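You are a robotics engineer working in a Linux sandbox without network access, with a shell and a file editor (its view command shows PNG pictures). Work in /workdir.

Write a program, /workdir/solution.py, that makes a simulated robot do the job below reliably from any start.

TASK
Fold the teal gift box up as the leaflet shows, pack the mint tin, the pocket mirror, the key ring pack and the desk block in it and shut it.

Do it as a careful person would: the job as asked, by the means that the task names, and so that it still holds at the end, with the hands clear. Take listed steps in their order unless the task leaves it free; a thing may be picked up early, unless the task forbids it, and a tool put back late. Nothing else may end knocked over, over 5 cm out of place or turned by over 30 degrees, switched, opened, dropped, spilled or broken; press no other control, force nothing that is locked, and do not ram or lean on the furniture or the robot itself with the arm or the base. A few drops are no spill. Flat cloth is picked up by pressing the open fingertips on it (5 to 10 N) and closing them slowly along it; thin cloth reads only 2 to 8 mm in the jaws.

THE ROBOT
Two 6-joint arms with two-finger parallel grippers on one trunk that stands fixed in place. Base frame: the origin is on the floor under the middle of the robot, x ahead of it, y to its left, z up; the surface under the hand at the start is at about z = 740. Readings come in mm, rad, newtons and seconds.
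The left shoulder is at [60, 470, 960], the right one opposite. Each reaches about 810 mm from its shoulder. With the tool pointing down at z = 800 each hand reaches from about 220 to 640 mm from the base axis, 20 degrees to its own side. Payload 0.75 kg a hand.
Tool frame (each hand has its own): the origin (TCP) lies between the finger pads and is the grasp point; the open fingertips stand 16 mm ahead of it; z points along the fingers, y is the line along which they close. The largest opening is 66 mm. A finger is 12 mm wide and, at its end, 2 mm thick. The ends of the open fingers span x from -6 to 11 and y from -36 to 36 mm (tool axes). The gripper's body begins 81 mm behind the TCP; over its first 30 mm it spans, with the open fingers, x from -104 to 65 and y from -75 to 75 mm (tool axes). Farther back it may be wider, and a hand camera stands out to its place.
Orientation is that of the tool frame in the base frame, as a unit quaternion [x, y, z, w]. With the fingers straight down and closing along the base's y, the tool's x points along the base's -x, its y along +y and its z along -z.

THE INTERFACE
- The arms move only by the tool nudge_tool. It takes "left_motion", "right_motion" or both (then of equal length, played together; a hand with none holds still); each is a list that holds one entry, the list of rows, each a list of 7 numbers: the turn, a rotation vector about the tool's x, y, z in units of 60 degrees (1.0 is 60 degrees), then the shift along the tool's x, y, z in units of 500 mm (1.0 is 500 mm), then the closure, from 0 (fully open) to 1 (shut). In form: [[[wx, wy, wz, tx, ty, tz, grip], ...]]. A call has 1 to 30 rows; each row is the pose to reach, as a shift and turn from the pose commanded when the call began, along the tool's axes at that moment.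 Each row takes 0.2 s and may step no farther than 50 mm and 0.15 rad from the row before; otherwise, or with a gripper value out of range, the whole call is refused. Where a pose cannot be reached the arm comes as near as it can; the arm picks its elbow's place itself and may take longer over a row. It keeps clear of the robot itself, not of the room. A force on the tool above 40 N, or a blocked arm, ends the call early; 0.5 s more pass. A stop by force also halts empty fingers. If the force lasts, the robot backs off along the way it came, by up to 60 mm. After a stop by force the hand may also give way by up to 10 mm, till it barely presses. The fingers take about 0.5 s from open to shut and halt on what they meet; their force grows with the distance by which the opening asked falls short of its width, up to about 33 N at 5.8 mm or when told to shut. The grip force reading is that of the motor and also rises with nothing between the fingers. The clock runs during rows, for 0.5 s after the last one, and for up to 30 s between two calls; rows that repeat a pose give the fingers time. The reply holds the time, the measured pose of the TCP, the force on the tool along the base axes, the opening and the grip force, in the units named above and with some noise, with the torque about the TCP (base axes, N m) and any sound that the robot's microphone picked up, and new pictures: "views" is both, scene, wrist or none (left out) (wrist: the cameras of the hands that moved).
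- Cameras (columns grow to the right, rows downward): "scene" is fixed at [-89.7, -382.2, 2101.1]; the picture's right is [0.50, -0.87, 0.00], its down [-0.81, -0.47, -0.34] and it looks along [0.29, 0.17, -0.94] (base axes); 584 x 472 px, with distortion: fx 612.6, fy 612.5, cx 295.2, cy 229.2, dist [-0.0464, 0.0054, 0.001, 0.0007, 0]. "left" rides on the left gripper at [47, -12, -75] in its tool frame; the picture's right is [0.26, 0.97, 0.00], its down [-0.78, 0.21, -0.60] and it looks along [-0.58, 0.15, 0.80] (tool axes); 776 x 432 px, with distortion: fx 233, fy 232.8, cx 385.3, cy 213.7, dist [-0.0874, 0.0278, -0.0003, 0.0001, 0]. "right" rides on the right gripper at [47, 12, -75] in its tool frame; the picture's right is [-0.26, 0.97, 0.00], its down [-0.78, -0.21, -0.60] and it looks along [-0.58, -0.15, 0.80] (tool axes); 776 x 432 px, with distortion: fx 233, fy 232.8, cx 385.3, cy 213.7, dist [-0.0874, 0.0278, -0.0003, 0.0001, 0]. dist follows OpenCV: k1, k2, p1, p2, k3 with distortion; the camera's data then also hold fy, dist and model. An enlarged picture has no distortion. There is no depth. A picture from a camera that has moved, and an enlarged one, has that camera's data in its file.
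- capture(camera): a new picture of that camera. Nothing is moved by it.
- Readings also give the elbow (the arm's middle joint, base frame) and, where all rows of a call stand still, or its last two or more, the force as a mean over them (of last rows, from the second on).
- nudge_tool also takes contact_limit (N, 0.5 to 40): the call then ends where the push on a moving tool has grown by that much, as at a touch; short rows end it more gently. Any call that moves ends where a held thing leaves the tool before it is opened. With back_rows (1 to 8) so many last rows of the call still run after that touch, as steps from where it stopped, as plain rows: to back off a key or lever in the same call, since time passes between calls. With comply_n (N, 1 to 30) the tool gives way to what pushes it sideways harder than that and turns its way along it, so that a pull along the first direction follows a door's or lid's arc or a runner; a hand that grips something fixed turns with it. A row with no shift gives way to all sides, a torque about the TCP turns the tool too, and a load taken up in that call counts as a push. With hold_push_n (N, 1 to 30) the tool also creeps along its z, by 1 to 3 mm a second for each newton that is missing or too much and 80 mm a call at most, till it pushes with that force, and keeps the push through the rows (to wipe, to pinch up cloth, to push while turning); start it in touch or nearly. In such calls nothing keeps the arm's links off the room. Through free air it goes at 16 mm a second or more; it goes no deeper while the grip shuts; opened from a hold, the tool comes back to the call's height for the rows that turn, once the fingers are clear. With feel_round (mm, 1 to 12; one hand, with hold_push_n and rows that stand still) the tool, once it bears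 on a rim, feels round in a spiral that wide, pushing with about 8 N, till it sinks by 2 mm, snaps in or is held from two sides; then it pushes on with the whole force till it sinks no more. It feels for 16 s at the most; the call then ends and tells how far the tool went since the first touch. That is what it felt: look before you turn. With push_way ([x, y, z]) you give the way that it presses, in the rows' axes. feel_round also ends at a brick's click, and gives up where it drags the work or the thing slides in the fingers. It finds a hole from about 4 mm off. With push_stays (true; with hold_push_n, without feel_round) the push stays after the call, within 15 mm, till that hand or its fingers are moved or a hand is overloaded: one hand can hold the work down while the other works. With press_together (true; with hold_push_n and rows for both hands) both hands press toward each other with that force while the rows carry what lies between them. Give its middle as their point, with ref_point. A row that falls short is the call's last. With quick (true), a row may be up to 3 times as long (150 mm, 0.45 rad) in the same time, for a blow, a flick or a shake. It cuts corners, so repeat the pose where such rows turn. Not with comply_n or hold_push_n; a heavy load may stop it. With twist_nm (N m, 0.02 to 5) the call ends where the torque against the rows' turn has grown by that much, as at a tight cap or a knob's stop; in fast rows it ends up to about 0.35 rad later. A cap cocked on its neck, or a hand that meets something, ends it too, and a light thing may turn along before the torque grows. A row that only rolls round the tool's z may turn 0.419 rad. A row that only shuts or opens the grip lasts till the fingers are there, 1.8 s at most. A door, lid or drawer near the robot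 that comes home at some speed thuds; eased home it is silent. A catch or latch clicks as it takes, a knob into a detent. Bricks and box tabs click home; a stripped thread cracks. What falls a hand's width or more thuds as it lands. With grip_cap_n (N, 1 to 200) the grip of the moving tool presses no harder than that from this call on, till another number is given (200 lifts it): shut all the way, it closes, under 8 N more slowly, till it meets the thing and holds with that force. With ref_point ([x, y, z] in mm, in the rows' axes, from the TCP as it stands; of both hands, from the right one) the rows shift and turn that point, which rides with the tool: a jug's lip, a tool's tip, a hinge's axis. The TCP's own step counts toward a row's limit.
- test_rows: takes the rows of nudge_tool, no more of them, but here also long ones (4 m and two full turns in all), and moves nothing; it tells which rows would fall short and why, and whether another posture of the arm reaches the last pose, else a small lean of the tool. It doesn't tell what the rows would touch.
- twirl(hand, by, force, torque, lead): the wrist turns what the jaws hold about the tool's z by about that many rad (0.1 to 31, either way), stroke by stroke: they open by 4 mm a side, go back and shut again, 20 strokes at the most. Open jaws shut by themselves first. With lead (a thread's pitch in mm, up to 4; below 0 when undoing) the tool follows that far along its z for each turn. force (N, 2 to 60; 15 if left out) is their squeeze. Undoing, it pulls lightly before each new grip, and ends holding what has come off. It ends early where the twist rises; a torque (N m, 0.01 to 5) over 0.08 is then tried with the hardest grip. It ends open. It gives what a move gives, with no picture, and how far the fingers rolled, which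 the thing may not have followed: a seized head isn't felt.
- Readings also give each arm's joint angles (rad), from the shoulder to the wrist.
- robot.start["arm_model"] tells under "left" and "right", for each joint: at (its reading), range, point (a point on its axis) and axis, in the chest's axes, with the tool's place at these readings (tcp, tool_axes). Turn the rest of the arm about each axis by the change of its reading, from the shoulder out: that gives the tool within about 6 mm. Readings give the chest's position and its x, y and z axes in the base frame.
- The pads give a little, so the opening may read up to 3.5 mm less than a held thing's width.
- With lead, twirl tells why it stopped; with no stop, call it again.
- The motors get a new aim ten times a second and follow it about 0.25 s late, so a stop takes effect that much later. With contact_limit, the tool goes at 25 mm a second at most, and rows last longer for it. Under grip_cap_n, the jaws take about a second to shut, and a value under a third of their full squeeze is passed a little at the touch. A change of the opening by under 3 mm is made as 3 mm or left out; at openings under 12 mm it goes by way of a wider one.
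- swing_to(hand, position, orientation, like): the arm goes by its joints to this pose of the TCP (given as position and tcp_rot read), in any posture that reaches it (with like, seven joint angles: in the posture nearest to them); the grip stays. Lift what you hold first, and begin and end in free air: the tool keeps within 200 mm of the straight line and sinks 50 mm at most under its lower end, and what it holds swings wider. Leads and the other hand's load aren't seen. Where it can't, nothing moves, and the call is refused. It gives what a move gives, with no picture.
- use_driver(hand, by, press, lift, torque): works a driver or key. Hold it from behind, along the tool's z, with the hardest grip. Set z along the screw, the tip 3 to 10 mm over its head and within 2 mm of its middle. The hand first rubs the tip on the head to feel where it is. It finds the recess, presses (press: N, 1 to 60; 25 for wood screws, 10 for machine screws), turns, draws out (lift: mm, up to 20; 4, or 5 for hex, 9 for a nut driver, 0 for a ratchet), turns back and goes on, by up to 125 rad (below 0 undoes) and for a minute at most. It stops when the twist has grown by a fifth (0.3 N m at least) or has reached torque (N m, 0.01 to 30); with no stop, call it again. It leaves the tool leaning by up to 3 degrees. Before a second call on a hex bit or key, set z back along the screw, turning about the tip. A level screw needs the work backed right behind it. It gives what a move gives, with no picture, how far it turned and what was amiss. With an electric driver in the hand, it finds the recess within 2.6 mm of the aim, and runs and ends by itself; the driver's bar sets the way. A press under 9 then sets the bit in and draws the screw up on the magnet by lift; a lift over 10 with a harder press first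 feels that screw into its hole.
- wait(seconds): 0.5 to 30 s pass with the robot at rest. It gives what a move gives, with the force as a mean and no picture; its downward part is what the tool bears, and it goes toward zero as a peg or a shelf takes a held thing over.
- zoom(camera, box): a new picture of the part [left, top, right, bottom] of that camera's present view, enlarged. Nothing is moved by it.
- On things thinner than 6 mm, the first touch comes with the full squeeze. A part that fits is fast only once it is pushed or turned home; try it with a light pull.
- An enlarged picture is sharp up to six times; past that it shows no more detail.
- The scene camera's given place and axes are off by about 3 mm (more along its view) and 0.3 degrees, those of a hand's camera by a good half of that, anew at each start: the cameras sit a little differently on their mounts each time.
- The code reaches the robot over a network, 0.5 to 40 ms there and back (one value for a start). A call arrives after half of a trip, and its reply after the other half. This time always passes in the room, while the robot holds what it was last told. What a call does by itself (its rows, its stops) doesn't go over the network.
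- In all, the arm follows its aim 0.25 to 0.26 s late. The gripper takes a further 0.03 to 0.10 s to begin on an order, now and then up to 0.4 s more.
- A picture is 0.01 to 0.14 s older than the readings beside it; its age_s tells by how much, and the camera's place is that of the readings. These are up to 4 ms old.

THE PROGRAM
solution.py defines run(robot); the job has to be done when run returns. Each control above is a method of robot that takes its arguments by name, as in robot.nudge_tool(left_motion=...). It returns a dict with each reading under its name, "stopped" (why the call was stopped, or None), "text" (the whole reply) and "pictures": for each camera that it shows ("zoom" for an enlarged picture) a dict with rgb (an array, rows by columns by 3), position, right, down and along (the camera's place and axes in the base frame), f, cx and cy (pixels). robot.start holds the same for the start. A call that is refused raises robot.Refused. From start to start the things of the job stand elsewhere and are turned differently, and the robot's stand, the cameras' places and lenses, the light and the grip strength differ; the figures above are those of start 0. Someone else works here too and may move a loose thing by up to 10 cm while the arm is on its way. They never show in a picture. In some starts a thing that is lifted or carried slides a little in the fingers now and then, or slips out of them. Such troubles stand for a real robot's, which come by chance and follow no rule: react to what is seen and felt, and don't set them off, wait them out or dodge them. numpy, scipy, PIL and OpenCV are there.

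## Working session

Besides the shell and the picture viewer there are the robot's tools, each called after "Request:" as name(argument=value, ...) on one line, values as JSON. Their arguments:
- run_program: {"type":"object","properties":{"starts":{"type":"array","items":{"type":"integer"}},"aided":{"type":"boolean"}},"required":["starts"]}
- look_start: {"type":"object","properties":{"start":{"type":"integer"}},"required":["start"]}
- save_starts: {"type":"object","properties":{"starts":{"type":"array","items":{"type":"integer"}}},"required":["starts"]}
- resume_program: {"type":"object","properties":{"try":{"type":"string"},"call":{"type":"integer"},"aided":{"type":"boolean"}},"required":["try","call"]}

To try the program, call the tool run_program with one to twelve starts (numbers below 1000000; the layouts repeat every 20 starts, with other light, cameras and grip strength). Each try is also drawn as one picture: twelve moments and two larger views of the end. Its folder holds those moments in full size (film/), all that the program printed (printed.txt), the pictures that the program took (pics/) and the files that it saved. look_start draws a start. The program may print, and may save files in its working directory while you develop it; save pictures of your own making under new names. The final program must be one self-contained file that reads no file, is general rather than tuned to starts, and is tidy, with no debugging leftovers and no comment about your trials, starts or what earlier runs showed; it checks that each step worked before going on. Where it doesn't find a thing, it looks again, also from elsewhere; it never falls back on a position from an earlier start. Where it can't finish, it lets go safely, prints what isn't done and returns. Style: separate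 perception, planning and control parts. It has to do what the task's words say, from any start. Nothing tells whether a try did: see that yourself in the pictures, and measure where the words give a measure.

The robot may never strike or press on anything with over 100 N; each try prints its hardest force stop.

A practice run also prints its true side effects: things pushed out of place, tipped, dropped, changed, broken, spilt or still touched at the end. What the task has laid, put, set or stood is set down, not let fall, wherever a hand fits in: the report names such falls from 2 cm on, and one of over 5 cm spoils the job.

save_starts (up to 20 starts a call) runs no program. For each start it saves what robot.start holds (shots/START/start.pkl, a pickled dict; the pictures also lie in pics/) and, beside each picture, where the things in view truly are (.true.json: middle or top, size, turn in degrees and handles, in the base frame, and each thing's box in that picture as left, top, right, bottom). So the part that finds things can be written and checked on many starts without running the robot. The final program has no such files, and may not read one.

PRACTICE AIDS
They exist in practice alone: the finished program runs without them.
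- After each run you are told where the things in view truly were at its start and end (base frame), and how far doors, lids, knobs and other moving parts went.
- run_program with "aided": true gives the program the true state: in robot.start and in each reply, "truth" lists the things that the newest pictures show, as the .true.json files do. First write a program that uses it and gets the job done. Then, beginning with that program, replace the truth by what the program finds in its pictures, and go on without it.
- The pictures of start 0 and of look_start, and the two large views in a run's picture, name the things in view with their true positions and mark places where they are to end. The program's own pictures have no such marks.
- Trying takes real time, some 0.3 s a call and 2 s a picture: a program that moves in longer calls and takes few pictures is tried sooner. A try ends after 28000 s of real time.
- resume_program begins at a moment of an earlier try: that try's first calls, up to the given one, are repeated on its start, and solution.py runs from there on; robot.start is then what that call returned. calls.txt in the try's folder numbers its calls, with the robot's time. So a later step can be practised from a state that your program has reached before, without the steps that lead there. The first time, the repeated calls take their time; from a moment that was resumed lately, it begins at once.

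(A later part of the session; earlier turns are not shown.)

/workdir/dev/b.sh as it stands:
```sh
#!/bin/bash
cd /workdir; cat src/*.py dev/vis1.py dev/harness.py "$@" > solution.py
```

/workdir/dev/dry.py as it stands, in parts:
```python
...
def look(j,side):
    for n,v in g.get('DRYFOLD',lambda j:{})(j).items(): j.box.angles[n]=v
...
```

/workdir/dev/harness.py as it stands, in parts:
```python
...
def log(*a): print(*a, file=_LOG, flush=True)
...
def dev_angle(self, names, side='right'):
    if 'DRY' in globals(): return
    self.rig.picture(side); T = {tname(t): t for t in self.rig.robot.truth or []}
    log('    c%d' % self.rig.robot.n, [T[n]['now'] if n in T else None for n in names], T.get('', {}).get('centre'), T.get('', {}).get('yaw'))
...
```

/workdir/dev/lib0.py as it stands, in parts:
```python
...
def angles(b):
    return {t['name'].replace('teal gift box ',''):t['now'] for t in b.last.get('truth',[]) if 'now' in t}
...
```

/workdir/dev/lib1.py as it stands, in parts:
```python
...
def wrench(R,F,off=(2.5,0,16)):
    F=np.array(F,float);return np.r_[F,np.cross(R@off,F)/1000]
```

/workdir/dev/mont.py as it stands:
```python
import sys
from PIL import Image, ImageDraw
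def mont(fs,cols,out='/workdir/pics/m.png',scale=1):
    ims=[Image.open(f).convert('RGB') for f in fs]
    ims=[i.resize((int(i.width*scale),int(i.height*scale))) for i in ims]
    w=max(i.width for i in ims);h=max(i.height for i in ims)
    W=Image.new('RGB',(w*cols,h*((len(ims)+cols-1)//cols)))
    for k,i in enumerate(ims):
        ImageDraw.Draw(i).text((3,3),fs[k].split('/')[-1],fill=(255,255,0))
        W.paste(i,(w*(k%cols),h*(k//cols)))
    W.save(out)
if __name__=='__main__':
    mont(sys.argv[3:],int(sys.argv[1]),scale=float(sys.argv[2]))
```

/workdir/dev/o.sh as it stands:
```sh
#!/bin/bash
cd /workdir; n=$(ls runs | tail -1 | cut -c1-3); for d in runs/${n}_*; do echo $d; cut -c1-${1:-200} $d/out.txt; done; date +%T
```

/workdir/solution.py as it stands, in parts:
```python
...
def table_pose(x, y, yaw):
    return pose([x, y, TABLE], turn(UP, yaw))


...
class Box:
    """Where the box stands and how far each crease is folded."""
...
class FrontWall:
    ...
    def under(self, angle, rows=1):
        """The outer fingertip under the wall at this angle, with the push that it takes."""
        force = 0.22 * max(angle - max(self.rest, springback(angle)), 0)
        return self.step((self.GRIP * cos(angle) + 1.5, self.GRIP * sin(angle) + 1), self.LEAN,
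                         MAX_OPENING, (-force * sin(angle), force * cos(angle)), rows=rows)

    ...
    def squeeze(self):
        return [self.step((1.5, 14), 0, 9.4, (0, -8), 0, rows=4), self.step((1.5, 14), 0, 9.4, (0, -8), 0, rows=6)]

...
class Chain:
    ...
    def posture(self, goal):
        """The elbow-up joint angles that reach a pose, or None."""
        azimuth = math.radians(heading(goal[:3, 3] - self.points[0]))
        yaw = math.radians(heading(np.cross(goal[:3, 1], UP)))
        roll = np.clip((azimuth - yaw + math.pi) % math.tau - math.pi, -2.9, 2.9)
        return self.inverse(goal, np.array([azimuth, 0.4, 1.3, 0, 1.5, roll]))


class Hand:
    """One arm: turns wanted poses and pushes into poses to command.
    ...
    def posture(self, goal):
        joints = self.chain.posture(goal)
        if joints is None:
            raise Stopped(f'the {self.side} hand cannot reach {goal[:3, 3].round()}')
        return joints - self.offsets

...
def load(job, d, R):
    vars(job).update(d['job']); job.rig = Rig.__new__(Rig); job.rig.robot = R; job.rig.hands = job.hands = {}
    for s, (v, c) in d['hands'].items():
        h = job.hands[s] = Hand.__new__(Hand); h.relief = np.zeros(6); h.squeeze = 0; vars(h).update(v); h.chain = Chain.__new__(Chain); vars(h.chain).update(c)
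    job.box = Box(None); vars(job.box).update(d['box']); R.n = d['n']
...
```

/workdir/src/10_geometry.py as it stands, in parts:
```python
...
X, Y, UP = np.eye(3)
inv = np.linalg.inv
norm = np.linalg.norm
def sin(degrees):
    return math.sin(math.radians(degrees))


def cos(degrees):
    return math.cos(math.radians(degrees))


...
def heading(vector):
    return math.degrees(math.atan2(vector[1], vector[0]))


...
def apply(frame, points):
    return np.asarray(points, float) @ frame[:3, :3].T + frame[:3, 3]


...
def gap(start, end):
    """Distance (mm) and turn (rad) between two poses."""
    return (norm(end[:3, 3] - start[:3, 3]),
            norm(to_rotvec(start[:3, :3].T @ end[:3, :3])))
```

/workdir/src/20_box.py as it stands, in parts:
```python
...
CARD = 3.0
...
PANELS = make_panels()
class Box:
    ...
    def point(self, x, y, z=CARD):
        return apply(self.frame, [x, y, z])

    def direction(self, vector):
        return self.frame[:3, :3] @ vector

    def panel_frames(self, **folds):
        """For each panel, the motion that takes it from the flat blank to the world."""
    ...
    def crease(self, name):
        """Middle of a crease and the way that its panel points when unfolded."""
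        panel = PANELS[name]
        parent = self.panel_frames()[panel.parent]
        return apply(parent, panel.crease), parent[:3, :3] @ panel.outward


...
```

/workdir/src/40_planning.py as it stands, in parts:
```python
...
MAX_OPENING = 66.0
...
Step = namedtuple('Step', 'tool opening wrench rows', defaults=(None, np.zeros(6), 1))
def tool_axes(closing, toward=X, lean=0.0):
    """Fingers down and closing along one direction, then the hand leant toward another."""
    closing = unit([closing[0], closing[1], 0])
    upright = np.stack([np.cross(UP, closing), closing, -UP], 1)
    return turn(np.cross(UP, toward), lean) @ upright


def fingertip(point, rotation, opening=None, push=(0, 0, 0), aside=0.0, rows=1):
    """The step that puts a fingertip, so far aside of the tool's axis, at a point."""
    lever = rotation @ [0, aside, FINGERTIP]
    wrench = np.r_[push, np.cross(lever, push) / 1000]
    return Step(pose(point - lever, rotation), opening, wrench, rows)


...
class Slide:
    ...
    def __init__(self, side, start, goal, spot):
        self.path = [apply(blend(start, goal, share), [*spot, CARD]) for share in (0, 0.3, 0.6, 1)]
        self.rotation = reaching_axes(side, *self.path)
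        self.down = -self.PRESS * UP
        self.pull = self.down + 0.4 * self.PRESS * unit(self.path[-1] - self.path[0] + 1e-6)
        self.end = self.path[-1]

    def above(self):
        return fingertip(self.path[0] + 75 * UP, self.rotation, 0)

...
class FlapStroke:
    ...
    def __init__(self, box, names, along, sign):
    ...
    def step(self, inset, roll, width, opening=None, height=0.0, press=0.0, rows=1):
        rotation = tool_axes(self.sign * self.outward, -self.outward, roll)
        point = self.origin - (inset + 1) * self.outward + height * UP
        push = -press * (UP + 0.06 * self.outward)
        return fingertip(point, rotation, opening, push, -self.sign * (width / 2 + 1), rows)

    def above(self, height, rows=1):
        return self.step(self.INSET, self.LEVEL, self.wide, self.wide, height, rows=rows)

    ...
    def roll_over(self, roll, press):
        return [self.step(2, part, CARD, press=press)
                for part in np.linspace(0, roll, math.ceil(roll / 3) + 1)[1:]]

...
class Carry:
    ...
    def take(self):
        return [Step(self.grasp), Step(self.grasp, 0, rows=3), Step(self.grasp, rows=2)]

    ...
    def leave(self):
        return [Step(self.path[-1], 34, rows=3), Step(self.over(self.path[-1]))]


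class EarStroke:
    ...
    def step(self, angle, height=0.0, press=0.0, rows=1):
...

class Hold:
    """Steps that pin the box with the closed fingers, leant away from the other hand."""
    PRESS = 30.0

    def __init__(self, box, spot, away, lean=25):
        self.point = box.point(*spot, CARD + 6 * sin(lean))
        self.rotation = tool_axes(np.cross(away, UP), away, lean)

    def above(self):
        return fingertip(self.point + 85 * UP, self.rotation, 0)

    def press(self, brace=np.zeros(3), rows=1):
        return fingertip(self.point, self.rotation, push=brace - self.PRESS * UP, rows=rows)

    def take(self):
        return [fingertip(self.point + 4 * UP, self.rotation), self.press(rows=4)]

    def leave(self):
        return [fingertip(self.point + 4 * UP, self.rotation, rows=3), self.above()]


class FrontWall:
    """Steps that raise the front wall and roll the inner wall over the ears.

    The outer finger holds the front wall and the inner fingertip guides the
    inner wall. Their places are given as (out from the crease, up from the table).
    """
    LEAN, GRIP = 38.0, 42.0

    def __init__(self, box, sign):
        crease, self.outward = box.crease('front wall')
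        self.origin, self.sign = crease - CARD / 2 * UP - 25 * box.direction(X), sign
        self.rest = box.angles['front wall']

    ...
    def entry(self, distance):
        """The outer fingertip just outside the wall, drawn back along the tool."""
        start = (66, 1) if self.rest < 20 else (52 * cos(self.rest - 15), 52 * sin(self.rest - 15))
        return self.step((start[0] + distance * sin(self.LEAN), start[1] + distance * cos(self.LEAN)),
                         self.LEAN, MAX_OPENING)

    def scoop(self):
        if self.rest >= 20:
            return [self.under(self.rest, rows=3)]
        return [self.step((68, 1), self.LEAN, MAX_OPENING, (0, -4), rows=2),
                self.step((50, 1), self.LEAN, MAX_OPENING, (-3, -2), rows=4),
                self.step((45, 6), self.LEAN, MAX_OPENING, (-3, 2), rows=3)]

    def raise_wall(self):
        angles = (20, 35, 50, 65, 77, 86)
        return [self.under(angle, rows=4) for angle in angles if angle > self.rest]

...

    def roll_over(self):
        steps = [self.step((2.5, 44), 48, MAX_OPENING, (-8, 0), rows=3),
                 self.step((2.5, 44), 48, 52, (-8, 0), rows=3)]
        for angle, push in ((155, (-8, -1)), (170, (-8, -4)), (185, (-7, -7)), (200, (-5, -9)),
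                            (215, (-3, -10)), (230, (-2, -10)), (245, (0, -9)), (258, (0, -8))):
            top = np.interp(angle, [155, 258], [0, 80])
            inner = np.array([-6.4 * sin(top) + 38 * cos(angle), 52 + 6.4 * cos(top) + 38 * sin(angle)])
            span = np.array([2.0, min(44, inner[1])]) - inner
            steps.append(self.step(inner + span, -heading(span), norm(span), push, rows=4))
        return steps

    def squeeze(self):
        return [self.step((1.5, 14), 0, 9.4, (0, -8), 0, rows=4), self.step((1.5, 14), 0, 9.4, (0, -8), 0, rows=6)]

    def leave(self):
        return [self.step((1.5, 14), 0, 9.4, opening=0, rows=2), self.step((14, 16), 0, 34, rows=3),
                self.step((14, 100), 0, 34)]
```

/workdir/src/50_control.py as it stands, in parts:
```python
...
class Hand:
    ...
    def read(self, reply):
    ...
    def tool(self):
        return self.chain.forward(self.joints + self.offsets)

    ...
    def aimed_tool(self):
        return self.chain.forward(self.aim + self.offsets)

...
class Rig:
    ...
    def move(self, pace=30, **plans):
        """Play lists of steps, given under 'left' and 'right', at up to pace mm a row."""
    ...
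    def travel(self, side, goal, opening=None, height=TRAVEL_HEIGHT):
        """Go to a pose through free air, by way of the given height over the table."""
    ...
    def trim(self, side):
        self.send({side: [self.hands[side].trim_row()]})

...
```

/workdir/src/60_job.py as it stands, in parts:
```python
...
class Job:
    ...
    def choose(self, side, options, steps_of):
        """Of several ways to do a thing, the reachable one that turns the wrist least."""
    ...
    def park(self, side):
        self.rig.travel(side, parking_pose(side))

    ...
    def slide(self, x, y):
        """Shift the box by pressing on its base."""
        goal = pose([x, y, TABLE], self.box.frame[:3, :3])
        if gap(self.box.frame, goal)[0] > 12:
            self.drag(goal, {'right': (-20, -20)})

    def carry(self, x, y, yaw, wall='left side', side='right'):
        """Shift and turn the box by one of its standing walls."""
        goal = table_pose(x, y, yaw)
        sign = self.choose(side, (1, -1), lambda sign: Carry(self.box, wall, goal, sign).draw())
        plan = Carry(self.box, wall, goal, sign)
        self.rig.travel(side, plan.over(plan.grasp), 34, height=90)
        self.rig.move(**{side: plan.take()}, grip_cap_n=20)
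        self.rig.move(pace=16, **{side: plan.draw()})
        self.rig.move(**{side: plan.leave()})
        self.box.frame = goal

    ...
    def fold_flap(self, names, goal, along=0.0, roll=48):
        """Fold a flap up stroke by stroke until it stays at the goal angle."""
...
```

Request:
resume_program(try="040_start10", call=362, aided=true)

```text
start 10: the program ran to its end; ended at 730 s after 55 calls; force stops 0; side effects: none; picture: runs/043_start10/film.png
truly, at the start (base frame, mm): teal gift box middle [406.0, -191.0, 741.0], turned 162.0 degrees; mint tin middle [429.0, 176.0, 752.0], turned -10.0 degrees; teal gift box inside top [405.0, -192.0, 743.0], turned 162.0 degrees; pocket mirror middle [531.0, 258.0, 752.0], turned 7.0 degrees; key ring pack middle [451.0, 276.0, 752.0], turned -16.0 degrees; desk block middle [507.0, 157.0, 752.0], turned -17.0 degrees; teal gift box right side middle [290.0, -153.0, 741.0], turned to 0.0 degrees (shut 90.0, open 0.0); teal gift box right front ear middle [329.0, -32.0, 741.0], turned to -0.0 degrees (shut 90.0, open 0.0); teal gift box front wall middle [445.0, -70.0, 741.0], turned to -0.0 degrees (shut 90.0, open 0.0); teal gift box wall top middle [454.0, -43.0, 741.0], turned to -0.0 degrees (shut 90.0, open 0.0); order tray middle [480.0, 217.0, 744.0], turned -13.0 degrees; teal gift box inner wall middle [462.0, -17.0, 741.0], turned to 0.0 degrees (shut 90.0, open 0.0); teal gift box right back ear middle [251.0, -273.0, 741.0], turned to 0.0 degrees (shut 90.0, open 0.0); teal gift box back wall middle [366.0, -311.0, 741.0], turned to -0.0 degrees (shut 90.0, open 0.0); white printed t-shirt middle [536.0, 465.0, 764.0], its own corners (two of the hem, then the upper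 outer ends) [[529.0, 495.0, 741.0], [517.0, 473.0, 741.0], [560.0, 416.0, 741.0], [456.0, 481.0, 747.0]], the middle of its top edge [597.0, 466.0, 750.0], 23% lying open; teal gift box left side middle [521.0, -228.0, 741.0], turned to 0.0 degrees (shut 90.0, open 0.0)
truly, at the end (base frame, mm): teal gift box middle [323.0, -151.0, 742.0], turned -178.0 degrees; mint tin middle [429.0, 176.0, 752.0], turned -10.0 degrees; teal gift box inside top [323.0, -152.0, 743.0], turned -178.0 degrees; pocket mirror middle [531.0, 258.0, 752.0], turned 7.0 degrees; key ring pack middle [451.0, 276.0, 752.0], turned -16.0 degrees; desk block middle [507.0, 157.0, 752.0], turned -17.0 degrees; teal gift box inner wall middle [318.0, -41.0, 797.0], turned to 72.1 degrees (shut 90.0, open 0.0); teal gift box wall top middle [317.0, -18.0, 785.0], turned to 33.1 degrees (shut 90.0, open 0.0); teal gift box left front ear middle [387.0, -48.0, 768.0], turned to 85.8 degrees (shut 90.0, open 0.0); teal gift box front wall middle [318.0, -34.0, 761.0], turned to 52.4 degrees (shut 90.0, open 0.0); teal gift box right front ear middle [251.0, -53.0, 768.0], turned to 85.8 degrees (shut 90.0, open 0.0); teal gift box right side middle [225.0, -154.0, 767.0], turned to 87.9 degrees (shut 90.0, open 0.0); teal gift box left side middle [420.0, -147.0, 767.0], turned to 88.0 degrees (shut 90.0, open 0.0); teal gift box right back ear middle [256.0, -259.0, 767.0], turned to 74.8 degrees (shut 90.0, open 0.0); teal gift box left back ear middle [397.0, -254.0, 767.0], turned to 72.8 degrees (shut 90.0, open 0.0); teal gift box back wall middle [328.0, -277.0, 742.0], turned to 0.0 degrees (shut 90.0, open 0.0)
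truly, parts that move: teal gift box right side turns from 90 (shut) to 0 (open) degrees: 0 at the start, 0 to 88 on the way, 87.9 at the end; teal gift box right front ear turns from 90 (shut) to 0 (open) degrees: -0 at the start, -0 to 90.2 on the way, 85.8 at the end; teal gift box front wall turns from 90 (shut) to 0 (open) degrees: -0 at the start, -0 to 90.5 on the way, 52.4 at the end; teal gift box wall top turns from 90 (shut) to 0 (open) degrees: -0 at the start, -0 to 60.3 on the way, 33.1 at the end; teal gift box inner wall turns from 90 (shut) to 0 (open) degrees: 0 at the start, 0 to 122 on the way, 72.1 at the end; teal gift box right back ear turns from 90 (shut) to 0 (open) degrees: 0 at the start, 0 to 74.9 on the way, 74.8 at the end; teal gift box back wall turns from 90 (shut) to 0 (open) degrees: -0 at the start, -0.2 to 1.6 on the way, 0 at the end; teal gift box left side turns from 90 (shut) to 0 (open) degrees: 0 at the start, 0 to 88 on the way, 88 at the end
```

```bash
cd /workdir && dev/o.sh 150 | tail -24
```

```text
out of reach
   R [ 0.6  1.9 19.1] L [ 7.  -4.4  5.4] [ 1.2 -1.4  7.4] 9.3 5.0
    c413 [90.5, 59.6, 119.5, 87.9, 87.9] [323.0, -149.0, 742.0] -177.0
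    c416 [52.4, 33.1, 72.2, 88.0, 87.9] [323.0, -151.0, 742.0] -178.0
  TEXT 417 ['right hand out of reach, approached as far as the arm can: row 5 (row 5: the arm would meet the other arm; short by 33.0 mm and 0.105 rad
Traceback (most recent call last):
  File "solution.py", line 1169, in run
    f(job)
    ~^^^^^
  File "solution.py", line 1213, in st_try
    self.park('right'); self.park('left')
    ~~~~~~~~~^^^^^^^^^
  File "solution.py", line 835, in park
    self.rig.travel(side, parking_pose(side))
    ~~~~~~~~~~~~~~~^^^^^^^^^^^^^^^^^^^^^^^^^^
  File "solution.py", line 762, in travel
    self.send({side: rows + rows[-1:] * 2})
    ~~~~~~~~~^^^^^^^^^^^^^^^^^^^^^^^^^^^^^^
  File "solution.py", line 726, in send
    raise Stopped(reply['stopped'] or 'out of reach')
<run_path>.Stopped: out of reach

end wall 174
12:32:23
```

```bash
cd /workdir && dev/o.sh 260 | sed -n 12,40p | cut -c1-260 | head -22; ls runs/043_start10/film runs/043_start10/pics/*.png | tail -24 | xargs -n1 basename | tr '\n' ' '
```

```text
    c396 [90.5, 44.5, 120.2, 87.3, 87.3] [317.0, -142.0, 741.0] 180.0
   L [ 7.8 -1.1  1.5] [ 5.9 -9.  -6.7] w 14.1 6.5
    c398 [90.4, 46.5, 122.0, 87.4, 87.4] [317.0, -142.0, 741.0] 180.0
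   R 8 [ 1.3  1.6 -0.4] [-1.3  1.6 10. ] L [ 3.5 -3.5 -2.9] 10.2 8.0
    c404 [90.5, 53.7, 121.5, 87.7, 87.7] [322.0, -150.0, 749.0] -178.0
   R 16 [1.2 1.5 0.2] [-0.6  3.6 16.8] L [ 1.8 -4.6 -4.1] 9.9 6.8
    c406 [90.5, 55.3, 120.9, 87.8, 87.8] [322.0, -151.0, 750.0] -178.0
   R 24 [1.  1.5 0.9] [-1.   2.3 17.4] L [ 2.9 -3.4 -2.7] 9.9 6.8
    c408 [90.5, 55.9, 120.6, 87.8, 87.8] [321.0, -151.0, 750.0] -178.0
   R 30 [0.9 1.7 1.3] [-0.2  2.3 20.1] L [ 2.4 -4.3 -1.3] 9.9 6.7
    c410 [90.5, 56.4, 120.4, 87.8, 87.8] [321.0, -151.0, 750.0] -178.0
  TEXT 411 ["right hand out of reach, approached as far as the arm can: row 2 (row 2: the arm would meet the robot's body; short by 4.0 mm and 0.017 rad)"]
out of reach
   R [ 0.6  1.9 19.1] L [ 7.  -4.4  5.4] [ 1.2 -1.4  7.4] 9.3 5.0
    c413 [90.5, 59.6, 119.5, 87.9, 87.9] [323.0, -149.0, 742.0] -177.0
    c416 [52.4, 33.1, 72.2, 88.0, 87.9] [323.0, -151.0, 742.0] -178.0
  TEXT 417 ['right hand out of reach, approached as far as the arm can: row 5 (row 5: the arm would meet the other arm; short by 33.0 mm and 0.105 rad)']
Traceback (most recent call last):
  File "solution.py", line 1169, in run
    f(job)
    ~^^^^^
  File "solution.py", line 1213, in st_try
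445_left.png 449_left.png 453_left.png 455_left.png 461_right.png 463_right.png 465_right.png 467_right.png 470_right.png 473_left.png film: 00_668s.png 01_668s.png 02_668s.png 03_703s.png 04_703s.png 05_703s.png 06_703s.png 07_703s.png 08_703s.png 09_730s.png 10_730s.png 11_730s.png 
```

```bash
cd /workdir && python3 dev/mont.py 2 0.8 runs/043_start10/pics/{455_left,461_right,470_right}.png runs/043_start10/film/08_703s.png
```

```text
(no output)
```

View /workdir/pics/m.png

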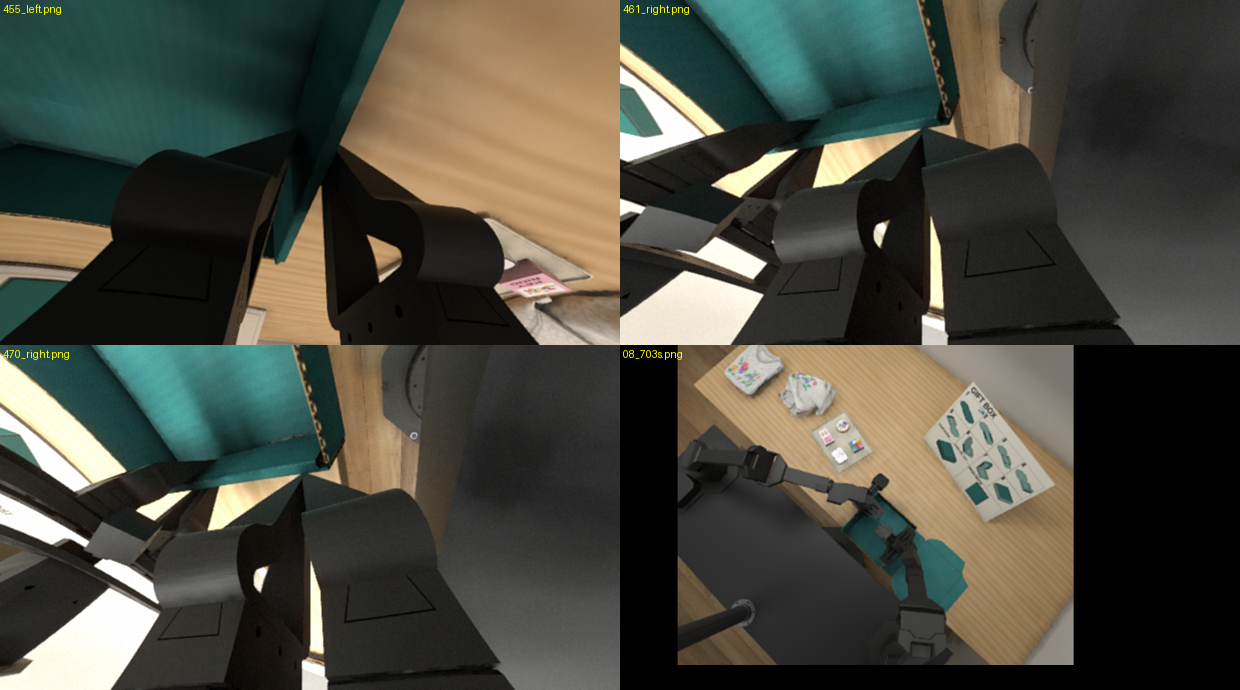

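```bash
cd /workdir
python3 - <<'E'
p='src/40_planning.py';s=open(p).read()
s=s.replace("- 25 * box.direction(X), sign","+ along * box.direction(X), sign").replace("def __init__(self, box, sign):\n        crease, self.outward = box.crease('front wall')","def __init__(self, box, sign, along=0.0):\n        crease, self.outward = box.crease('front wall')")
open(p,'w').write(s)
E
cat > dev/s2.py <<'E'
def st_try(self):
    left = self.hands['left']; right = self.hands['right']
    self.carry(325, -140, 180)
    sign = -self.choose('left', (1, -1), lambda sign: FrontWall(self.box, sign).raise_wall())
    hold = Hold(self.box, (20, 45), self.box.direction(Y))
    self.rig.travel('right', hold.above().tool, 0, height=90)
    self.rig.move(right=hold.take())
    self.rig.travel('left', FrontWall(self.box, sign, 35).entry(90).tool, MAX_OPENING)
    self.look('left')
    plan = FrontWall(self.box, sign, 35)
    self.rig.move(left=[plan.entry(70), plan.entry(8), plan.entry(8)], grip_cap_n=200)
    self.rig.trim('left')
    N = ['front wall', 'wall top', 'inner wall', 'left side', 'right side']
    def play(steps, trims=0, show=True, **k):
        self.rig.move(left=steps, right=[hold.press(-0.5 * step.wrench[:3] * [1, 1, 0]) for step in steps], **k)
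        for _ in range(trims):
            if gap(left.tool, left.aimed_tool)[0] > 2.5: self.rig.trim('left')
        if show:
            log('   L', left.tool[:3, 3] - left.aimed_tool[:3, 3], np.degrees(left.joints - left.aim), left.force, 'w', left.width, left.squeeze); self.dev_angle(N, 'left')
    play(plan.scoop() + plan.raise_wall(), 1)
    steps = plan.roll_over()
    play(steps[:6]); play(steps[6:8]); play(steps[8:])
    play([plan.step((1.5, 24), 0, 9.4, (0, -6), 0, rows=4)] * 3, grip_cap_n=12)
    self.rig.move(right=hold.leave())
    R = tool_axes(self.box.direction(X), self.box.direction(Y), 22)
    self.rig.travel('right', fingertip(self.box.point(-82, -96, 100), R).tool, 0, height=110)
    self.look('right')
    p = self.box.point(-82, -96, 56)
    self.rig.move(right=[fingertip(p + 6 * UP, R, rows=3)] * 2); self.rig.trim('right')
    def show(f): log('   R', f, right.tool[:3, 3] - right.aimed_tool[:3, 3], right.force, 'L', left.tool[:3, 3] - left.aimed_tool[:3, 3], left.force, left.width, left.squeeze); self.dev_angle(N, 'right')
    for f in (16, 26, 34, 40):
        try: self.rig.move(right=[fingertip(p - f / 12 * UP, R, push=-f * UP, rows=3)] * 2)
        except Stopped as e: log(e); break
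        show(f)
    for z, f in ((18, 20), (10, 28)):
        self.rig.move(left=[plan.step((1.5, z), 0, 9.4, (0, -f), 0, rows=4)] * 2); show(0)
    self.rig.move(right=[fingertip(p + 5 * UP, R, rows=5), fingertip(p + 50 * UP, R), fingertip(p + 80 * UP + self.box.direction(Y) * 150, R)])
    self.rig.move(left=[plan.step((1.5, 16), 0, 9.4, (0, 0), 0, rows=4)] + plan.leave()[1:]); self.dev_angle(N, 'left')
    self.park('right'); self.park('left')
STAGES = [('front', None), ('try', st_try)]
E
dev/b.sh dev/s2.py; python3 dev/dry.py runs/040_start10/ck_front.pkl | tail -3
```

```text
Traceback (most recent call last):
  File "/workdir/dev/dry.py", line 22, in <module>
    g['run'](r);print(open('out.txt').read()[-300:]);print('dry ok')
    ~~~~~~~~^^^
  File "<string>", line 1169, in run
  File "<string>", line 1183, in st_try
  File "<string>", line 752, in travel
  File "<string>", line 621, in posture
Stopped: the left hand cannot reach [290.  42. 875.]
```

```bash
cd /workdir && cat > dev/ik.py <<'E'
import pickle,os,numpy as np
os.makedirs('/tmp/dry',exist_ok=True);os.chdir('/tmp/dry')
exec(open('/workdir/solution.py').read())
ST=pickle.load(open('/workdir/shots/10/start.pkl','rb'));H={s:Hand(s,ST) for s in ('left','right')}
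def q(side,T):
    j=H[side].chain.posture(T)
    return None if j is None else np.degrees(j).round()
E
cat > /tmp/t.py <<'E'
exec(open('/workdir/dev/ik.py').read())
b=Box(table_pose(325,-140,180));b.angles['front wall']=52
for sign in (1,-1):
    p=FrontWall(b,sign,35)
    print(sign,p.entry(90).tool[:3,0])
    for st in [p.entry(90),p.under(86)]+p.roll_over()[::3]+p.squeeze()[:1]: print(q('left',st.tool))
print(np.degrees(H['left'].chain.limits).round())
E
python3 /tmp/t.py
```

```text
1 [-1.  0. -0.]
[ 53.  19. 111.  52.  28.  10.]
[60. 37. 93. 49. 24. 19.]
[ 58.  36. 100.  88.  23. -20.]
[62. 40. 84. 23. 34. 45.]
[66. 57. 48.  0. 74. 66.]
[66. 56. 54.  0. 69. 66.]
[66. 56. 56.  0. 69. 66.]
-1 [ 1. -0.  0.]
None
None
[ 58.  36. 100.  88.  23. 160.]
None
None
None
None
[[-175.  175.]
 [-104.   70.]
 [   2.  178.]
 [-175.  175.]
 [-105.  126.]
 [-175.  175.]]
```

```bash
cd /workdir && python3 - <<'E'
p='src/40_planning.py';s=open(p).read()
s=s.replace('''self.step((2.5, 44), 48, MAX_OPENING, (-8, 0), rows=3),
                 self.step((2.5, 44), 48, 52, (-8, 0), rows=3)]''','''self.step((2.5, 46), 42, MAX_OPENING, (-8, 0), rows=3),
                 self.step((2.5, 46), 42, 54, (-8, 0), rows=3)]''')
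open(p,'w').write(s)
s=open('dev/s2.py').read()
s=s.replace("carry(325,","carry(335,").replace("sign = -self.choose","sign = self.choose").replace("sign, 35)","sign, 70)").replace("-82, -96","-84, -96").replace("(20, 45)","(30, 45)")
s=s.replace("R = tool_axes(self.box.direction(X), self.box.direction(Y), 22)","R = tool_axes(self.box.direction([1, .3, 0]), self.box.direction(Y), 28)")
open('dev/s2.py','w').write(s)
E
dev/b.sh dev/s2.py; python3 dev/dry.py runs/040_start10/ck_front.pkl | tail -3
cat > /tmp/t.py <<'E'
exec(open('/workdir/dev/ik.py').read())
b=Box(table_pose(335,-140,180));b.angles['front wall']=52
p=FrontWall(b,1,70)
for st in [p.entry(90),p.under(52),p.under(86)]+p.roll_over()[::2]+p.squeeze()[:1]: print(q('left',st.tool))
R = tool_axes(b.direction([1, .3, 0]), b.direction(Y), 28);T=fingertip(b.point(-84,-96,56),R).tool
print(q('right',T),apply(T,[[0,75,-81],[0,-75,-81],[-104,0,-81],[65,0,-81]]))
print(apply(p.squeeze()[0].tool,[[0,75,-81],[0,-75,-81],[-104,0,-81],[65,0,-81]]))
E
python3 /tmp/t.py
```

```text
end wall 1

dry ok
[ 56.  16. 115.  54.  25.  11.]
[ 61.  33. 102.  60.  20.   8.]
[63. 35. 96. 51. 21. 19.]
[62. 34. 99. 67. 20.  3.]
[62. 35. 99. 62. 20.  8.]
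[67. 44. 73.  7. 50. 63.]
[69. 55. 54.  0. 72. 69.]
[68. 54. 57.  0. 68. 68.]
[68. 53. 60.  0. 66. 68.]
[ 42.  39.  85.  32.  41. -86.] [[ 347.2 -108.6  871.5]
 [ 490.8  -70.5  891.8]
 [ 389.1   -1.6  928.4]
 [ 437.7 -144.5  852.4]]
[[ 265.    33.3  851. ]
 [ 265.  -116.7  851. ]
 [ 369.   -41.7  851. ]
 [ 200.   -41.7  851. ]]
```

Request:
resume_program(try="040_start10", call=362, aided=true)

```text
start 10: the program ran to its end; ended at 734 s after 44 calls; force stops 0; side effects: none; picture: runs/044_start10/film.png
truly, at the start (base frame, mm): teal gift box middle [406.0, -191.0, 741.0], turned 162.0 degrees; mint tin middle [429.0, 176.0, 752.0], turned -10.0 degrees; teal gift box inside top [405.0, -192.0, 743.0], turned 162.0 degrees; pocket mirror middle [531.0, 258.0, 752.0], turned 7.0 degrees; key ring pack middle [451.0, 276.0, 752.0], turned -16.0 degrees; desk block middle [507.0, 157.0, 752.0], turned -17.0 degrees; teal gift box right side middle [290.0, -153.0, 741.0], turned to 0.0 degrees (shut 90.0, open 0.0); teal gift box right front ear middle [329.0, -32.0, 741.0], turned to -0.0 degrees (shut 90.0, open 0.0); teal gift box front wall middle [445.0, -70.0, 741.0], turned to -0.0 degrees (shut 90.0, open 0.0); teal gift box wall top middle [454.0, -43.0, 741.0], turned to -0.0 degrees (shut 90.0, open 0.0); order tray middle [480.0, 217.0, 744.0], turned -13.0 degrees; teal gift box inner wall middle [462.0, -17.0, 741.0], turned to 0.0 degrees (shut 90.0, open 0.0); teal gift box right back ear middle [251.0, -273.0, 741.0], turned to 0.0 degrees (shut 90.0, open 0.0); teal gift box back wall middle [366.0, -311.0, 741.0], turned to -0.0 degrees (shut 90.0, open 0.0); white printed t-shirt middle [536.0, 465.0, 764.0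], its own corners (two of the hem, then the upper outer ends) [[529.0, 495.0, 741.0], [517.0, 473.0, 741.0], [560.0, 416.0, 741.0], [456.0, 481.0, 747.0]], the middle of its top edge [597.0, 466.0, 750.0], 23% lying open; teal gift box left side middle [521.0, -228.0, 741.0], turned to 0.0 degrees (shut 90.0, open 0.0)
truly, at the end (base frame, mm): teal gift box middle [338.0, -135.0, 742.0], turned 180.0 degrees; mint tin middle [429.0, 176.0, 752.0], turned -10.0 degrees; teal gift box inside top [338.0, -137.0, 743.0], turned 180.0 degrees; pocket mirror middle [531.0, 258.0, 752.0], turned 7.0 degrees; key ring pack middle [451.0, 276.0, 752.0], turned -16.0 degrees; desk block middle [507.0, 157.0, 752.0], turned -17.0 degrees; teal gift box right back ear middle [267.0, -240.0, 767.0], turned to 74.9 degrees (shut 90.0, open 0.0); teal gift box lid middle [336.0, -383.0, 742.0], turned to -0.0 degrees (shut 90.0, open 0.0); teal gift box back wall middle [337.0, -262.0, 742.0], turned to 0.0 degrees (shut 90.0, open 0.0); teal gift box left back ear middle [407.0, -242.0, 767.0], turned to 72.8 degrees (shut 90.0, open 0.0); teal gift box right lid wing middle [224.0, -386.0, 742.0], turned to 0.0 degrees (shut 90.0, open 0.0); teal gift box left lid wing middle [448.0, -387.0, 742.0], turned to 0.3 degrees (shut 90.0, open 0.0); teal gift box lid flap middle [335.0, -500.0, 742.0], turned to 0.0 degrees (shut 90.0, open 0.0); teal gift box right side middle [241.0, -134.0, 767.0], turned to 89.0 degrees (shut 90.0, open 0.0); order tray middle [480.0, 217.0, 744.0], turned -13.0 degrees; teal gift box left side middle [435.0, -136.0, 767.0], turned to 89.0 degrees (shut 90.0, open 0.0)
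truly, parts that move: teal gift box right side turns from 90 (shut) to 0 (open) degrees: 0 at the start, 0 to 89 on the way, 89 at the end; teal gift box right front ear turns from 90 (shut) to 0 (open) degrees: -0 at the start, -0 to 90 on the way, 89.6 at the end; teal gift box front wall turns from 90 (shut) to 0 (open) degrees: -0 at the start, -0 to 90.5 on the way, 89.5 at the end; teal gift box wall top turns from 90 (shut) to 0 (open) degrees: -0 at the start, -0 to 86.1 on the way, 84.1 at the end; teal gift box inner wall turns from 90 (shut) to 0 (open) degrees: 0 at the start, 0 to 122.1 on the way, 95 at the end; teal gift box right back ear turns from 90 (shut) to 0 (open) degrees: 0 at the start, 0 to 74.9 on the way, 74.9 at the end; teal gift box back wall turns from 90 (shut) to 0 (open) degrees: -0 at the start, -0 to 1.5 on the way, 0 at the end; teal gift box left side turns from 90 (shut) to 0 (open) degrees: 0 at the start, 0 to 89 on the way, 89 at the end
```

```bash
cd /workdir && dev/o.sh 190 | tail -38
```

```text
runs/044_start10
resumed /workdir/runs/040_start10/ck_front.pkl
t684 c370 box [ 334.3 -138.3] 180.1 fw=52 wt=29 iw=72 rs=88 ls=87 rfe=86 lfe=85 rbe=75 lbe=73
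   L [-1.9 -2.5  4.1] [ 0.2 -0.3 -0.1  0.5  0.2 -0.8] [0.4 3.6 3.7] w 66.0 0.1
    c375 [90.5, 28.8, 71.9, 86.7, 87.1] [335.0, -138.0, 741.0] -180.0
   L [-2.4  2.8 -8.4] [ 0.1  0.3  1.2  0.2 -1.  -0. ] [-1.9  7.   2.5] w 41.1 0.1
    c377 [88.5, 35.1, 89.2, 86.7, 87.1] [335.0, -137.0, 741.0] -180.0
   L [ -4.1   4.9 -13.7] [ 0.2  0.5  1.7 -0.1 -1.5  0.4] [ 1.  -3.1  2. ] w 33.0 1.1
    c379 [88.9, 42.0, 110.8, 86.9, 87.1] [335.0, -137.0, 741.0] -180.0
   L [-4.3  3.3 -9.1] [ 0.3  0.4  1.1  0.1 -0.8 -0.4] [ 2.  -9.9 -1.8] w 16.2 2.2
    c381 [90.5, 50.1, 122.1, 87.5, 87.5] [335.0, -137.0, 741.0] -180.0
   L [ -3.8   4.3 -15.6] [ 0.3  0.9  1.5 -0.1 -1.7 -0.3] [  5.8 -16.1  -7.6] w 8.4 15.6
    c383 [90.5, 58.8, 120.6, 87.8, 87.8] [335.0, -135.0, 743.0] 180.0
t708 c386 box [ 336.3 -131.8] 179.7 fw=90 wt=60 iw=120 bw=1 rs=88 ls=88 rfe=90 lfe=90 rbe=75 lbe=73
   R 16 [-1.7  0.7  1.2] [-1.9 -2.7 18.5] L [ -2.8   9.7 -10.9] [-0.1 -0.2 -3.9] 8.4 16.1
    c390 [90.5, 60.6, 118.9, 88.0, 88.0] [335.0, -130.0, 746.0] 180.0
   R 26 [-1.4  0.9  2.1] [-1.5 -3.  23.7] L [ -2.6  10.  -10.6] [ 0.4  0.4 -3.3] 8.4 16.0
    c392 [90.5, 61.0, 118.6, 88.0, 88.0] [336.0, -130.0, 746.0] 180.0
   R 34 [-1.2  0.8  2.6] [-0.4 -1.6 30.3] L [ -2.4  10.1 -10.4] [-0.4 -0.7 -3.2] 8.4 15.9
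    c394 [90.4, 61.6, 118.0, 88.0, 88.0] [336.0, -130.0, 746.0] 180.0
   R 40 [-1.1  0.4  2.8] [ 0.9  0.4 33.8] L [ -2.2  10.2 -10.1] [ 0.  -0.3 -3.7] 8.4 15.6
    c396 [90.3, 63.6, 116.1, 88.1, 88.1] [336.0, -130.0, 746.0] 180.0
  TEXT 397 ['heard: click, click']
   R 0 [-3.1 -2.  -1.3] [ 0.1 -0.8 32.3] L [ -2.6  10.7 -13.4] [-2.5  2.4  9.8] 8.7 16.2
    c398 [90.5, 80.7, 99.8, 88.8, 88.8] [335.0, -129.0, 741.0] 179.0
   R 0 [-2.9 -2.1 -2.1] [ 1.5  0.4 31.6] L [-2.3 10.3 -7. ] [-5.4 10.2 22.4] 8.7 16.9
    c400 [90.5, 85.8, 94.7, 89.0, 89.0] [335.0, -129.0, 741.0] 179.0
    c403 [89.5, 84.1, 95.0, 89.0, 89.0] [338.0, -135.0, 742.0] 180.0
box [ 338.1 -134.8] 179.6 fw=90 wt=60 iw=120 rs=89 ls=89 rfe=90 lfe=90 rbe=75 lbe=73
CKPT try call 406 t 734.4 wall 171
end wall 171
12:38:44
```

```bash
cd /workdir
python3 - <<'E'
p='src/40_planning.py';s=open(p).read()
a=s.index('class Hold:');b=s.index('class FrontWall')
s=s[:a]+'''class Press:
    """Steps that press down on a point with the closed fingers."""

    def __init__(self, point, rotation, force):
        self.point, self.rotation, self.force = point, rotation, force

    def above(self, height=85, rows=1):
        return fingertip(self.point + height * UP, self.rotation, 0, rows=rows)

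    def press(self, brace=np.zeros(3), rows=1):
        return fingertip(self.point, self.rotation, push=brace - self.force * UP, rows=rows)

    def take(self):
        return [self.above(4), self.press(rows=5)]

    def leave(self):
        return [self.above(4, rows=4), self.above()]


def hold_base(box):
    back = box.direction(Y)
    return Press(box.point(30, 45, CARD + 2.5), tool_axes(np.cross(back, UP), back, 25), 30)


def press_ridge(box):
    rotation = tool_axes(box.direction([1, 0.3, 0]), box.direction(Y), 28)
    return Press(box.point(-84, -96, 53), rotation, 38)


'''+s[b:]
a=s.index('    def roll_over(self):\n        steps = [self.step((2.5, 46)')
s=s[:a]+'''    def roll_over(self):
        steps = [self.step((2.5, 46), 42, width, (-8, 0), rows=3) for width in (MAX_OPENING, 54)]
        for angle in (155, 170, 185, 200, 215, 230, 245, 258):
            top = np.interp(angle, [155, 258], [10, 50])
            inner = np.array([-6.4 * sin(top) + 38 * cos(angle), 52 + 6.4 * cos(top) + 38 * sin(angle)])
            span = np.array([2.0, min(44, inner[1] + 6)]) - inner
            force = np.interp(angle, [155, 258], [0, 6])
            push = (-8 - force * sin(angle), force * cos(angle))
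            steps.append(self.step(inner + span, max(-heading(span), 0), norm(span), push, rows=4))
        return steps

    def squeeze(self, height, press=0.0):
        return [self.step((1.5, height), 0, 9.4, (0, -press), 0, rows=4)] * 2

    def leave(self):
        return [self.step((14, 20), 0, 34, rows=3), self.step((14, 100), 0, 34)]

    def stop(self, distance):
        """The closed fingers stand before the finished wall, so that the box cannot slide."""
        return self.step((3 + distance * sin(self.LEAN), 22 + distance * cos(self.LEAN)), self.LEAN, 0)


class Lid:
    """Steps that lift the lid by its flap, then push it over and down from behind."""
    LEAN, OVERLAP = 30.0, 32.0

    def __init__(self, box, sign):
        self.box, self.sign = box, sign
        self.back = box.direction(Y)
        self.start = box.angles['back wall'], box.angles['lid']

    def frame(self, wall, lid):
        return self.box.panel_frames(**{'back wall': wall, 'lid': lid})['lid']

    def schedule(self, total):
        """How the back wall and the lid share a fold; the wall has to lead."""
        first = sum(self.start)
        wall = np.interp(total, [first, max(first + 10, 100), 150], [self.start[0], 61, 89])
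        return wall, total - wall

    def lift(self, grasp, totals):
        held = inv(self.frame(*self.start)) @ grasp
        return [Step(self.frame(0.56 * total, 0.44 * total) @ held, rows=2) for total in totals]

    def behind(self, total, off=0.0, press=0.0, rows=1):
        """The fingertip behind the lid: first hooked under its edge, later on its face."""
        frame, panel = self.frame(*self.schedule(total)), PANELS['lid']
        edge = apply(frame, panel.crease + panel.width * Y - CARD / 2 * UP)
        slope = max(total, 111 - self.LEAN)
        point = edge - self.OVERLAP * (cos(slope) * self.back + sin(slope) * UP)
        point += off * (sin(slope) * self.back - cos(slope) * UP)
        point -= np.interp(total, [115, 150], [0, 8]) * self.back
        rotation = tool_axes(self.sign * self.back, self.back, self.LEAN)
        return fingertip(point, rotation, 0, -press * UP, rows=rows)

    def sweep(self, start, end):
        count = math.ceil(abs(end - start) / 6)
        return [self.behind(total) for total in np.linspace(start, end, count + 1)[1:]]
'''
open(p,'w').write(s)
E
cat > dev/s2.py <<'E'
N = ['back wall', 'lid', 'lid flap', 'left lid wing', 'right lid wing', 'left side', 'right side', 'left back ear']
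def st_wings(j):
    j.box.angles.update({'wall top': 84, 'inner wall': 95})
    j.fold_flap(['left lid wing'], 76, along=20)
def st_flap(j):
    j.carry(405, -140, 180)
    j.fold_flap(['lid flap'], 95, along=-12)
def st_near(j):
    j.fold_flap(['right lid wing'], 76, along=-28)
STAGES = [('try', None), ('farwing', st_wings), ('flap', st_flap), ('nearwing', st_near)]
E
dev/b.sh dev/s2.py; python3 dev/dry.py runs/044_start10/ck_try.pkl | tail -3
```

```text
end wall 3

dry ok
```

Request:
resume_program(try="044_start10", call=406, aided=true)

```text
start 10: the program ran to its end; ended at 1018 s after 131 calls; force stops 2, the hardest at 43 N; side effects: none; picture: runs/045_start10/film.png
truly, at the start (base frame, mm): teal gift box middle [406.0, -191.0, 741.0], turned 162.0 degrees; mint tin middle [429.0, 176.0, 752.0], turned -10.0 degrees; teal gift box inside top [405.0, -192.0, 743.0], turned 162.0 degrees; pocket mirror middle [531.0, 258.0, 752.0], turned 7.0 degrees; key ring pack middle [451.0, 276.0, 752.0], turned -16.0 degrees; desk block middle [507.0, 157.0, 752.0], turned -17.0 degrees; teal gift box right side middle [290.0, -153.0, 741.0], turned to 0.0 degrees (shut 90.0, open 0.0); teal gift box right front ear middle [329.0, -32.0, 741.0], turned to -0.0 degrees (shut 90.0, open 0.0); teal gift box front wall middle [445.0, -70.0, 741.0], turned to -0.0 degrees (shut 90.0, open 0.0); teal gift box wall top middle [454.0, -43.0, 741.0], turned to -0.0 degrees (shut 90.0, open 0.0); order tray middle [480.0, 217.0, 744.0], turned -13.0 degrees; teal gift box inner wall middle [462.0, -17.0, 741.0], turned to 0.0 degrees (shut 90.0, open 0.0); teal gift box right back ear middle [251.0, -273.0, 741.0], turned to 0.0 degrees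 (shut 90.0, open 0.0); teal gift box back wall middle [366.0, -311.0, 741.0], turned to -0.0 degrees (shut 90.0, open 0.0); white printed t-shirt middle [536.0, 465.0, 764.0], its own corners (two of the hem, then the upper outer ends) [[529.0, 495.0, 741.0], [517.0, 473.0, 741.0], [560.0, 416.0, 741.0], [456.0, 481.0, 747.0]], the middle of its top edge [597.0, 466.0, 750.0], 23% lying open; teal gift box left side middle [521.0, -228.0, 741.0], turned to 0.0 degrees (shut 90.0, open 0.0)
truly, at the end (base frame, mm): teal gift box middle [443.0, -114.0, 742.0], turned -179.0 degrees; mint tin middle [429.0, 176.0, 752.0], turned -10.0 degrees; teal gift box inside top [443.0, -115.0, 743.0], turned -179.0 degrees; pocket mirror middle [531.0, 258.0, 752.0], turned 7.0 degrees; key ring pack middle [451.0, 276.0, 752.0], turned -16.0 degrees; desk block middle [507.0, 157.0, 752.0], turned -17.0 degrees; teal gift box right lid wing middle [351.0, -367.0, 761.0], turned to 77.8 degrees (shut 90.0, open 0.0); teal gift box right back ear middle [375.0, -221.0, 767.0], turned to 74.5 degrees (shut 90.0, open 0.0); teal gift box lid middle [447.0, -362.0, 741.0], turned to 0.0 degrees (shut 90.0, open 0.0); teal gift box back wall middle [445.0, -240.0, 742.0], turned to -0.0 degrees (shut 90.0, open 0.0); teal gift box lid flap middle [449.0, -454.0, 762.0], turned to 101.2 degrees (shut 90.0, open 0.0); teal gift box left lid wing middle [543.0, -364.0, 761.0], turned to 78.5 degrees (shut 90.0, open 0.0); teal gift box left back ear middle [515.0, -219.0, 767.0], turned to 72.5 degrees (shut 90.0, open 0.0); teal gift box right side middle [346.0, -115.0, 767.0], turned to 89.0 degrees (shut 90.0, open 0.0); teal gift box left side middle [540.0, -112.0, 767.0],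 turned to 89.0 degrees (shut 90.0, open 0.0); order tray middle [480.0, 217.0, 744.0], turned -13.0 degrees
truly, parts that move: teal gift box right side turns from 90 (shut) to 0 (open) degrees: 0 at the start, 0 to 89 on the way, 89 at the end; teal gift box right front ear turns from 90 (shut) to 0 (open) degrees: -0 at the start, -0 to 90 on the way, 89.6 at the end; teal gift box front wall turns from 90 (shut) to 0 (open) degrees: -0 at the start, -0 to 90.5 on the way, 89.5 at the end; teal gift box wall top turns from 90 (shut) to 0 (open) degrees: -0 at the start, -0 to 86.1 on the way, 84.1 at the end; teal gift box inner wall turns from 90 (shut) to 0 (open) degrees: 0 at the start, 0 to 122.1 on the way, 95 at the end; teal gift box right back ear turns from 90 (shut) to 0 (open) degrees: 0 at the start, 0 to 74.9 on the way, 74.5 at the end; teal gift box back wall turns from 90 (shut) to 0 (open) degrees: -0 at the start, -0.3 to 1.5 on the way, -0 at the end; teal gift box left side turns from 90 (shut) to 0 (open) degrees: 0 at the start, 0 to 89 on the way, 89 at the end
```

```bash
cd /workdir && dev/o.sh 220 | sed -E 's/ (fw|wt|iw|rfe|lfe|rbe|lbe|rs|ls)=[0-9-]+//g' | tail -70
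```

```text
runs/045_start10
resumed /workdir/runs/044_start10/ck_try.pkl
t738 c408 box [ 338.1 -134.8] 179.6
  pry left lid wing from 0.3 span 46.4 w [46.8, 46.5, 45.9, 30.6] 30.6 S 0.0 F [-0.6 -0.6 16.2]
    c417 [8.2] [338.0, -135.0, 742.0] 179.0
t765 c420 box [ 338.2 -134.8] 179.5 llw=8
  pry left lid wing from 8.2 span 46.0 w [49.5, 47.7, 37.5] 37.5 S 17.1 F [ 0.4 -2.1 22. ]
    c427 [57.5] [336.0, -134.0, 742.0] 179.0
t787 c430 box [ 334.6 -135. ] 178.7 llw=31
  pinch left lid wing from 31.2 w 4.2 2.1 2.1 F [-1.4 -1.5 22.5] [ 0.2 -0.5  0.5]
    c436 [133.7] [336.0, -134.0, 742.0] 178.0
t811 c439 box [ 331.6 -136.2] 179.2 llw=79
box [ 331.6 -136.2] 179.2 llw=79
CKPT farwing call 440 t 810.7 wall 172
t825 c446 box [ 404.9 -138.7] 180.0 llw=79
  pry lid flap from 0.3 span 46.0 w [44.4, 44.1, 39.6, 37.8] 37.8 S 18.5 F [-6.6 -3.5 22.7]
    c456 [50.0] [405.0, -139.0, 742.0] 180.0
t860 c459 box [ 405.1 -134.2] 180.0 lf=25 llw=79
  TEXT 463 ['stopped in row 7 (right hand): the force on the tool passed its limit at 40 N (the readings are from after the stop); the commanded pose is now the measured one']
  stopped stopped in row 7 (right hand): the force on the tool passed its limit at 40 N (the readings are from after the stop); the commanded pose is now the measured one
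t872 c468 box [ 420.6 -122.8] 179.1 lf=51 llw=79
  pinch lid flap from 50.7 w 1.8 2.1 2.1 F [-4.5 -2.4 13.7] [0.1 0.  0.8]
    c474 [133.0] [425.0, -126.0, 742.0] 179.0
t895 c477 box [ 423.7 -124.6] 179.0 lf=78 llw=79
  over lid flap from 78.5 to 170.62992125984252 w 8.277395440346499 6.3 6.9 0.1 F [-6.5 -4.8 25.8] [-3.2 -5.1 -0.1]
    c483 [169.4] [425.0, -127.0, 741.0] 179.0
t923 c486 box [ 425.6 -121.8] 178.7 lf=101 llw=79
box [ 425.6 -121.8] 178.7 lf=101 llw=79
CKPT flap call 487 t 923.3 wall 422
t927 c489 box [ 425.6 -121.8] 178.7 lf=101 llw=79
  pry right lid wing from 0.1 span 46.4 w [42.0, 31.8] 31.8 S 0.0 F [-0.2  0.4 17.4]
    c494 [0.1] [425.0, -122.0, 742.0] 179.0
t939 c497 box [ 424.6 -122. ] 178.5 lf=101 llw=79
  pry right lid wing from 0.1 span 46.4 w [46.5, 46.2, 32.1] 32.1 S 0.2 F [ 0.8 -0.3 17.1]
    c504 [4.3] [424.0, -122.0, 742.0] 178.0
t957 c507 box [ 422.5 -123. ] 178.0 lf=101 rlw=4 llw=79
  pry right lid wing from 4.2 span 46.3 w [42.9, 39.3, 39.6] 39.6 S 20.3 F [-7.8 -2.2 17.7]
    c514 [51.4] [423.0, -123.0, 742.0] 178.0
  TEXT 515 ['stopped in row 7 (right hand): the held thing left the tool; the commanded pose is now the measured one']
t979 c518 box [ 424.6 -122. ] 179.1 lf=101 rlw=26 llw=79
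  TEXT 522 ['stopped in row 14 (right hand): the force on the tool passed its limit at 43 N (the readings are from after the stop); the commanded pose is now the measured one']
  stopped stopped in row 14 (right hand): the force on the tool passed its limit at 43 N (the readings are from after the stop); the commanded pose is now the measured one
t994 c527 box [ 439.2 -116.8] 181.1 lf=101 rlw=61 llw=79
  pinch right lid wing from 60.6 w 2.1 2.1 2.1 F [-0.6  0.3 11. ] [5.1 2.6 1.5]
    c533 [131.8] [445.0, -114.0, 742.0] -179.0
t1017 c536 box [ 443.3 -113.4] 180.9 lf=101 rlw=78 llw=78
box [ 443.3 -113.4] 180.9 lf=101 rlw=78 llw=78
CKPT nearwing call 537 t 1017.2 wall 640
end wall 640
12:54:13
```

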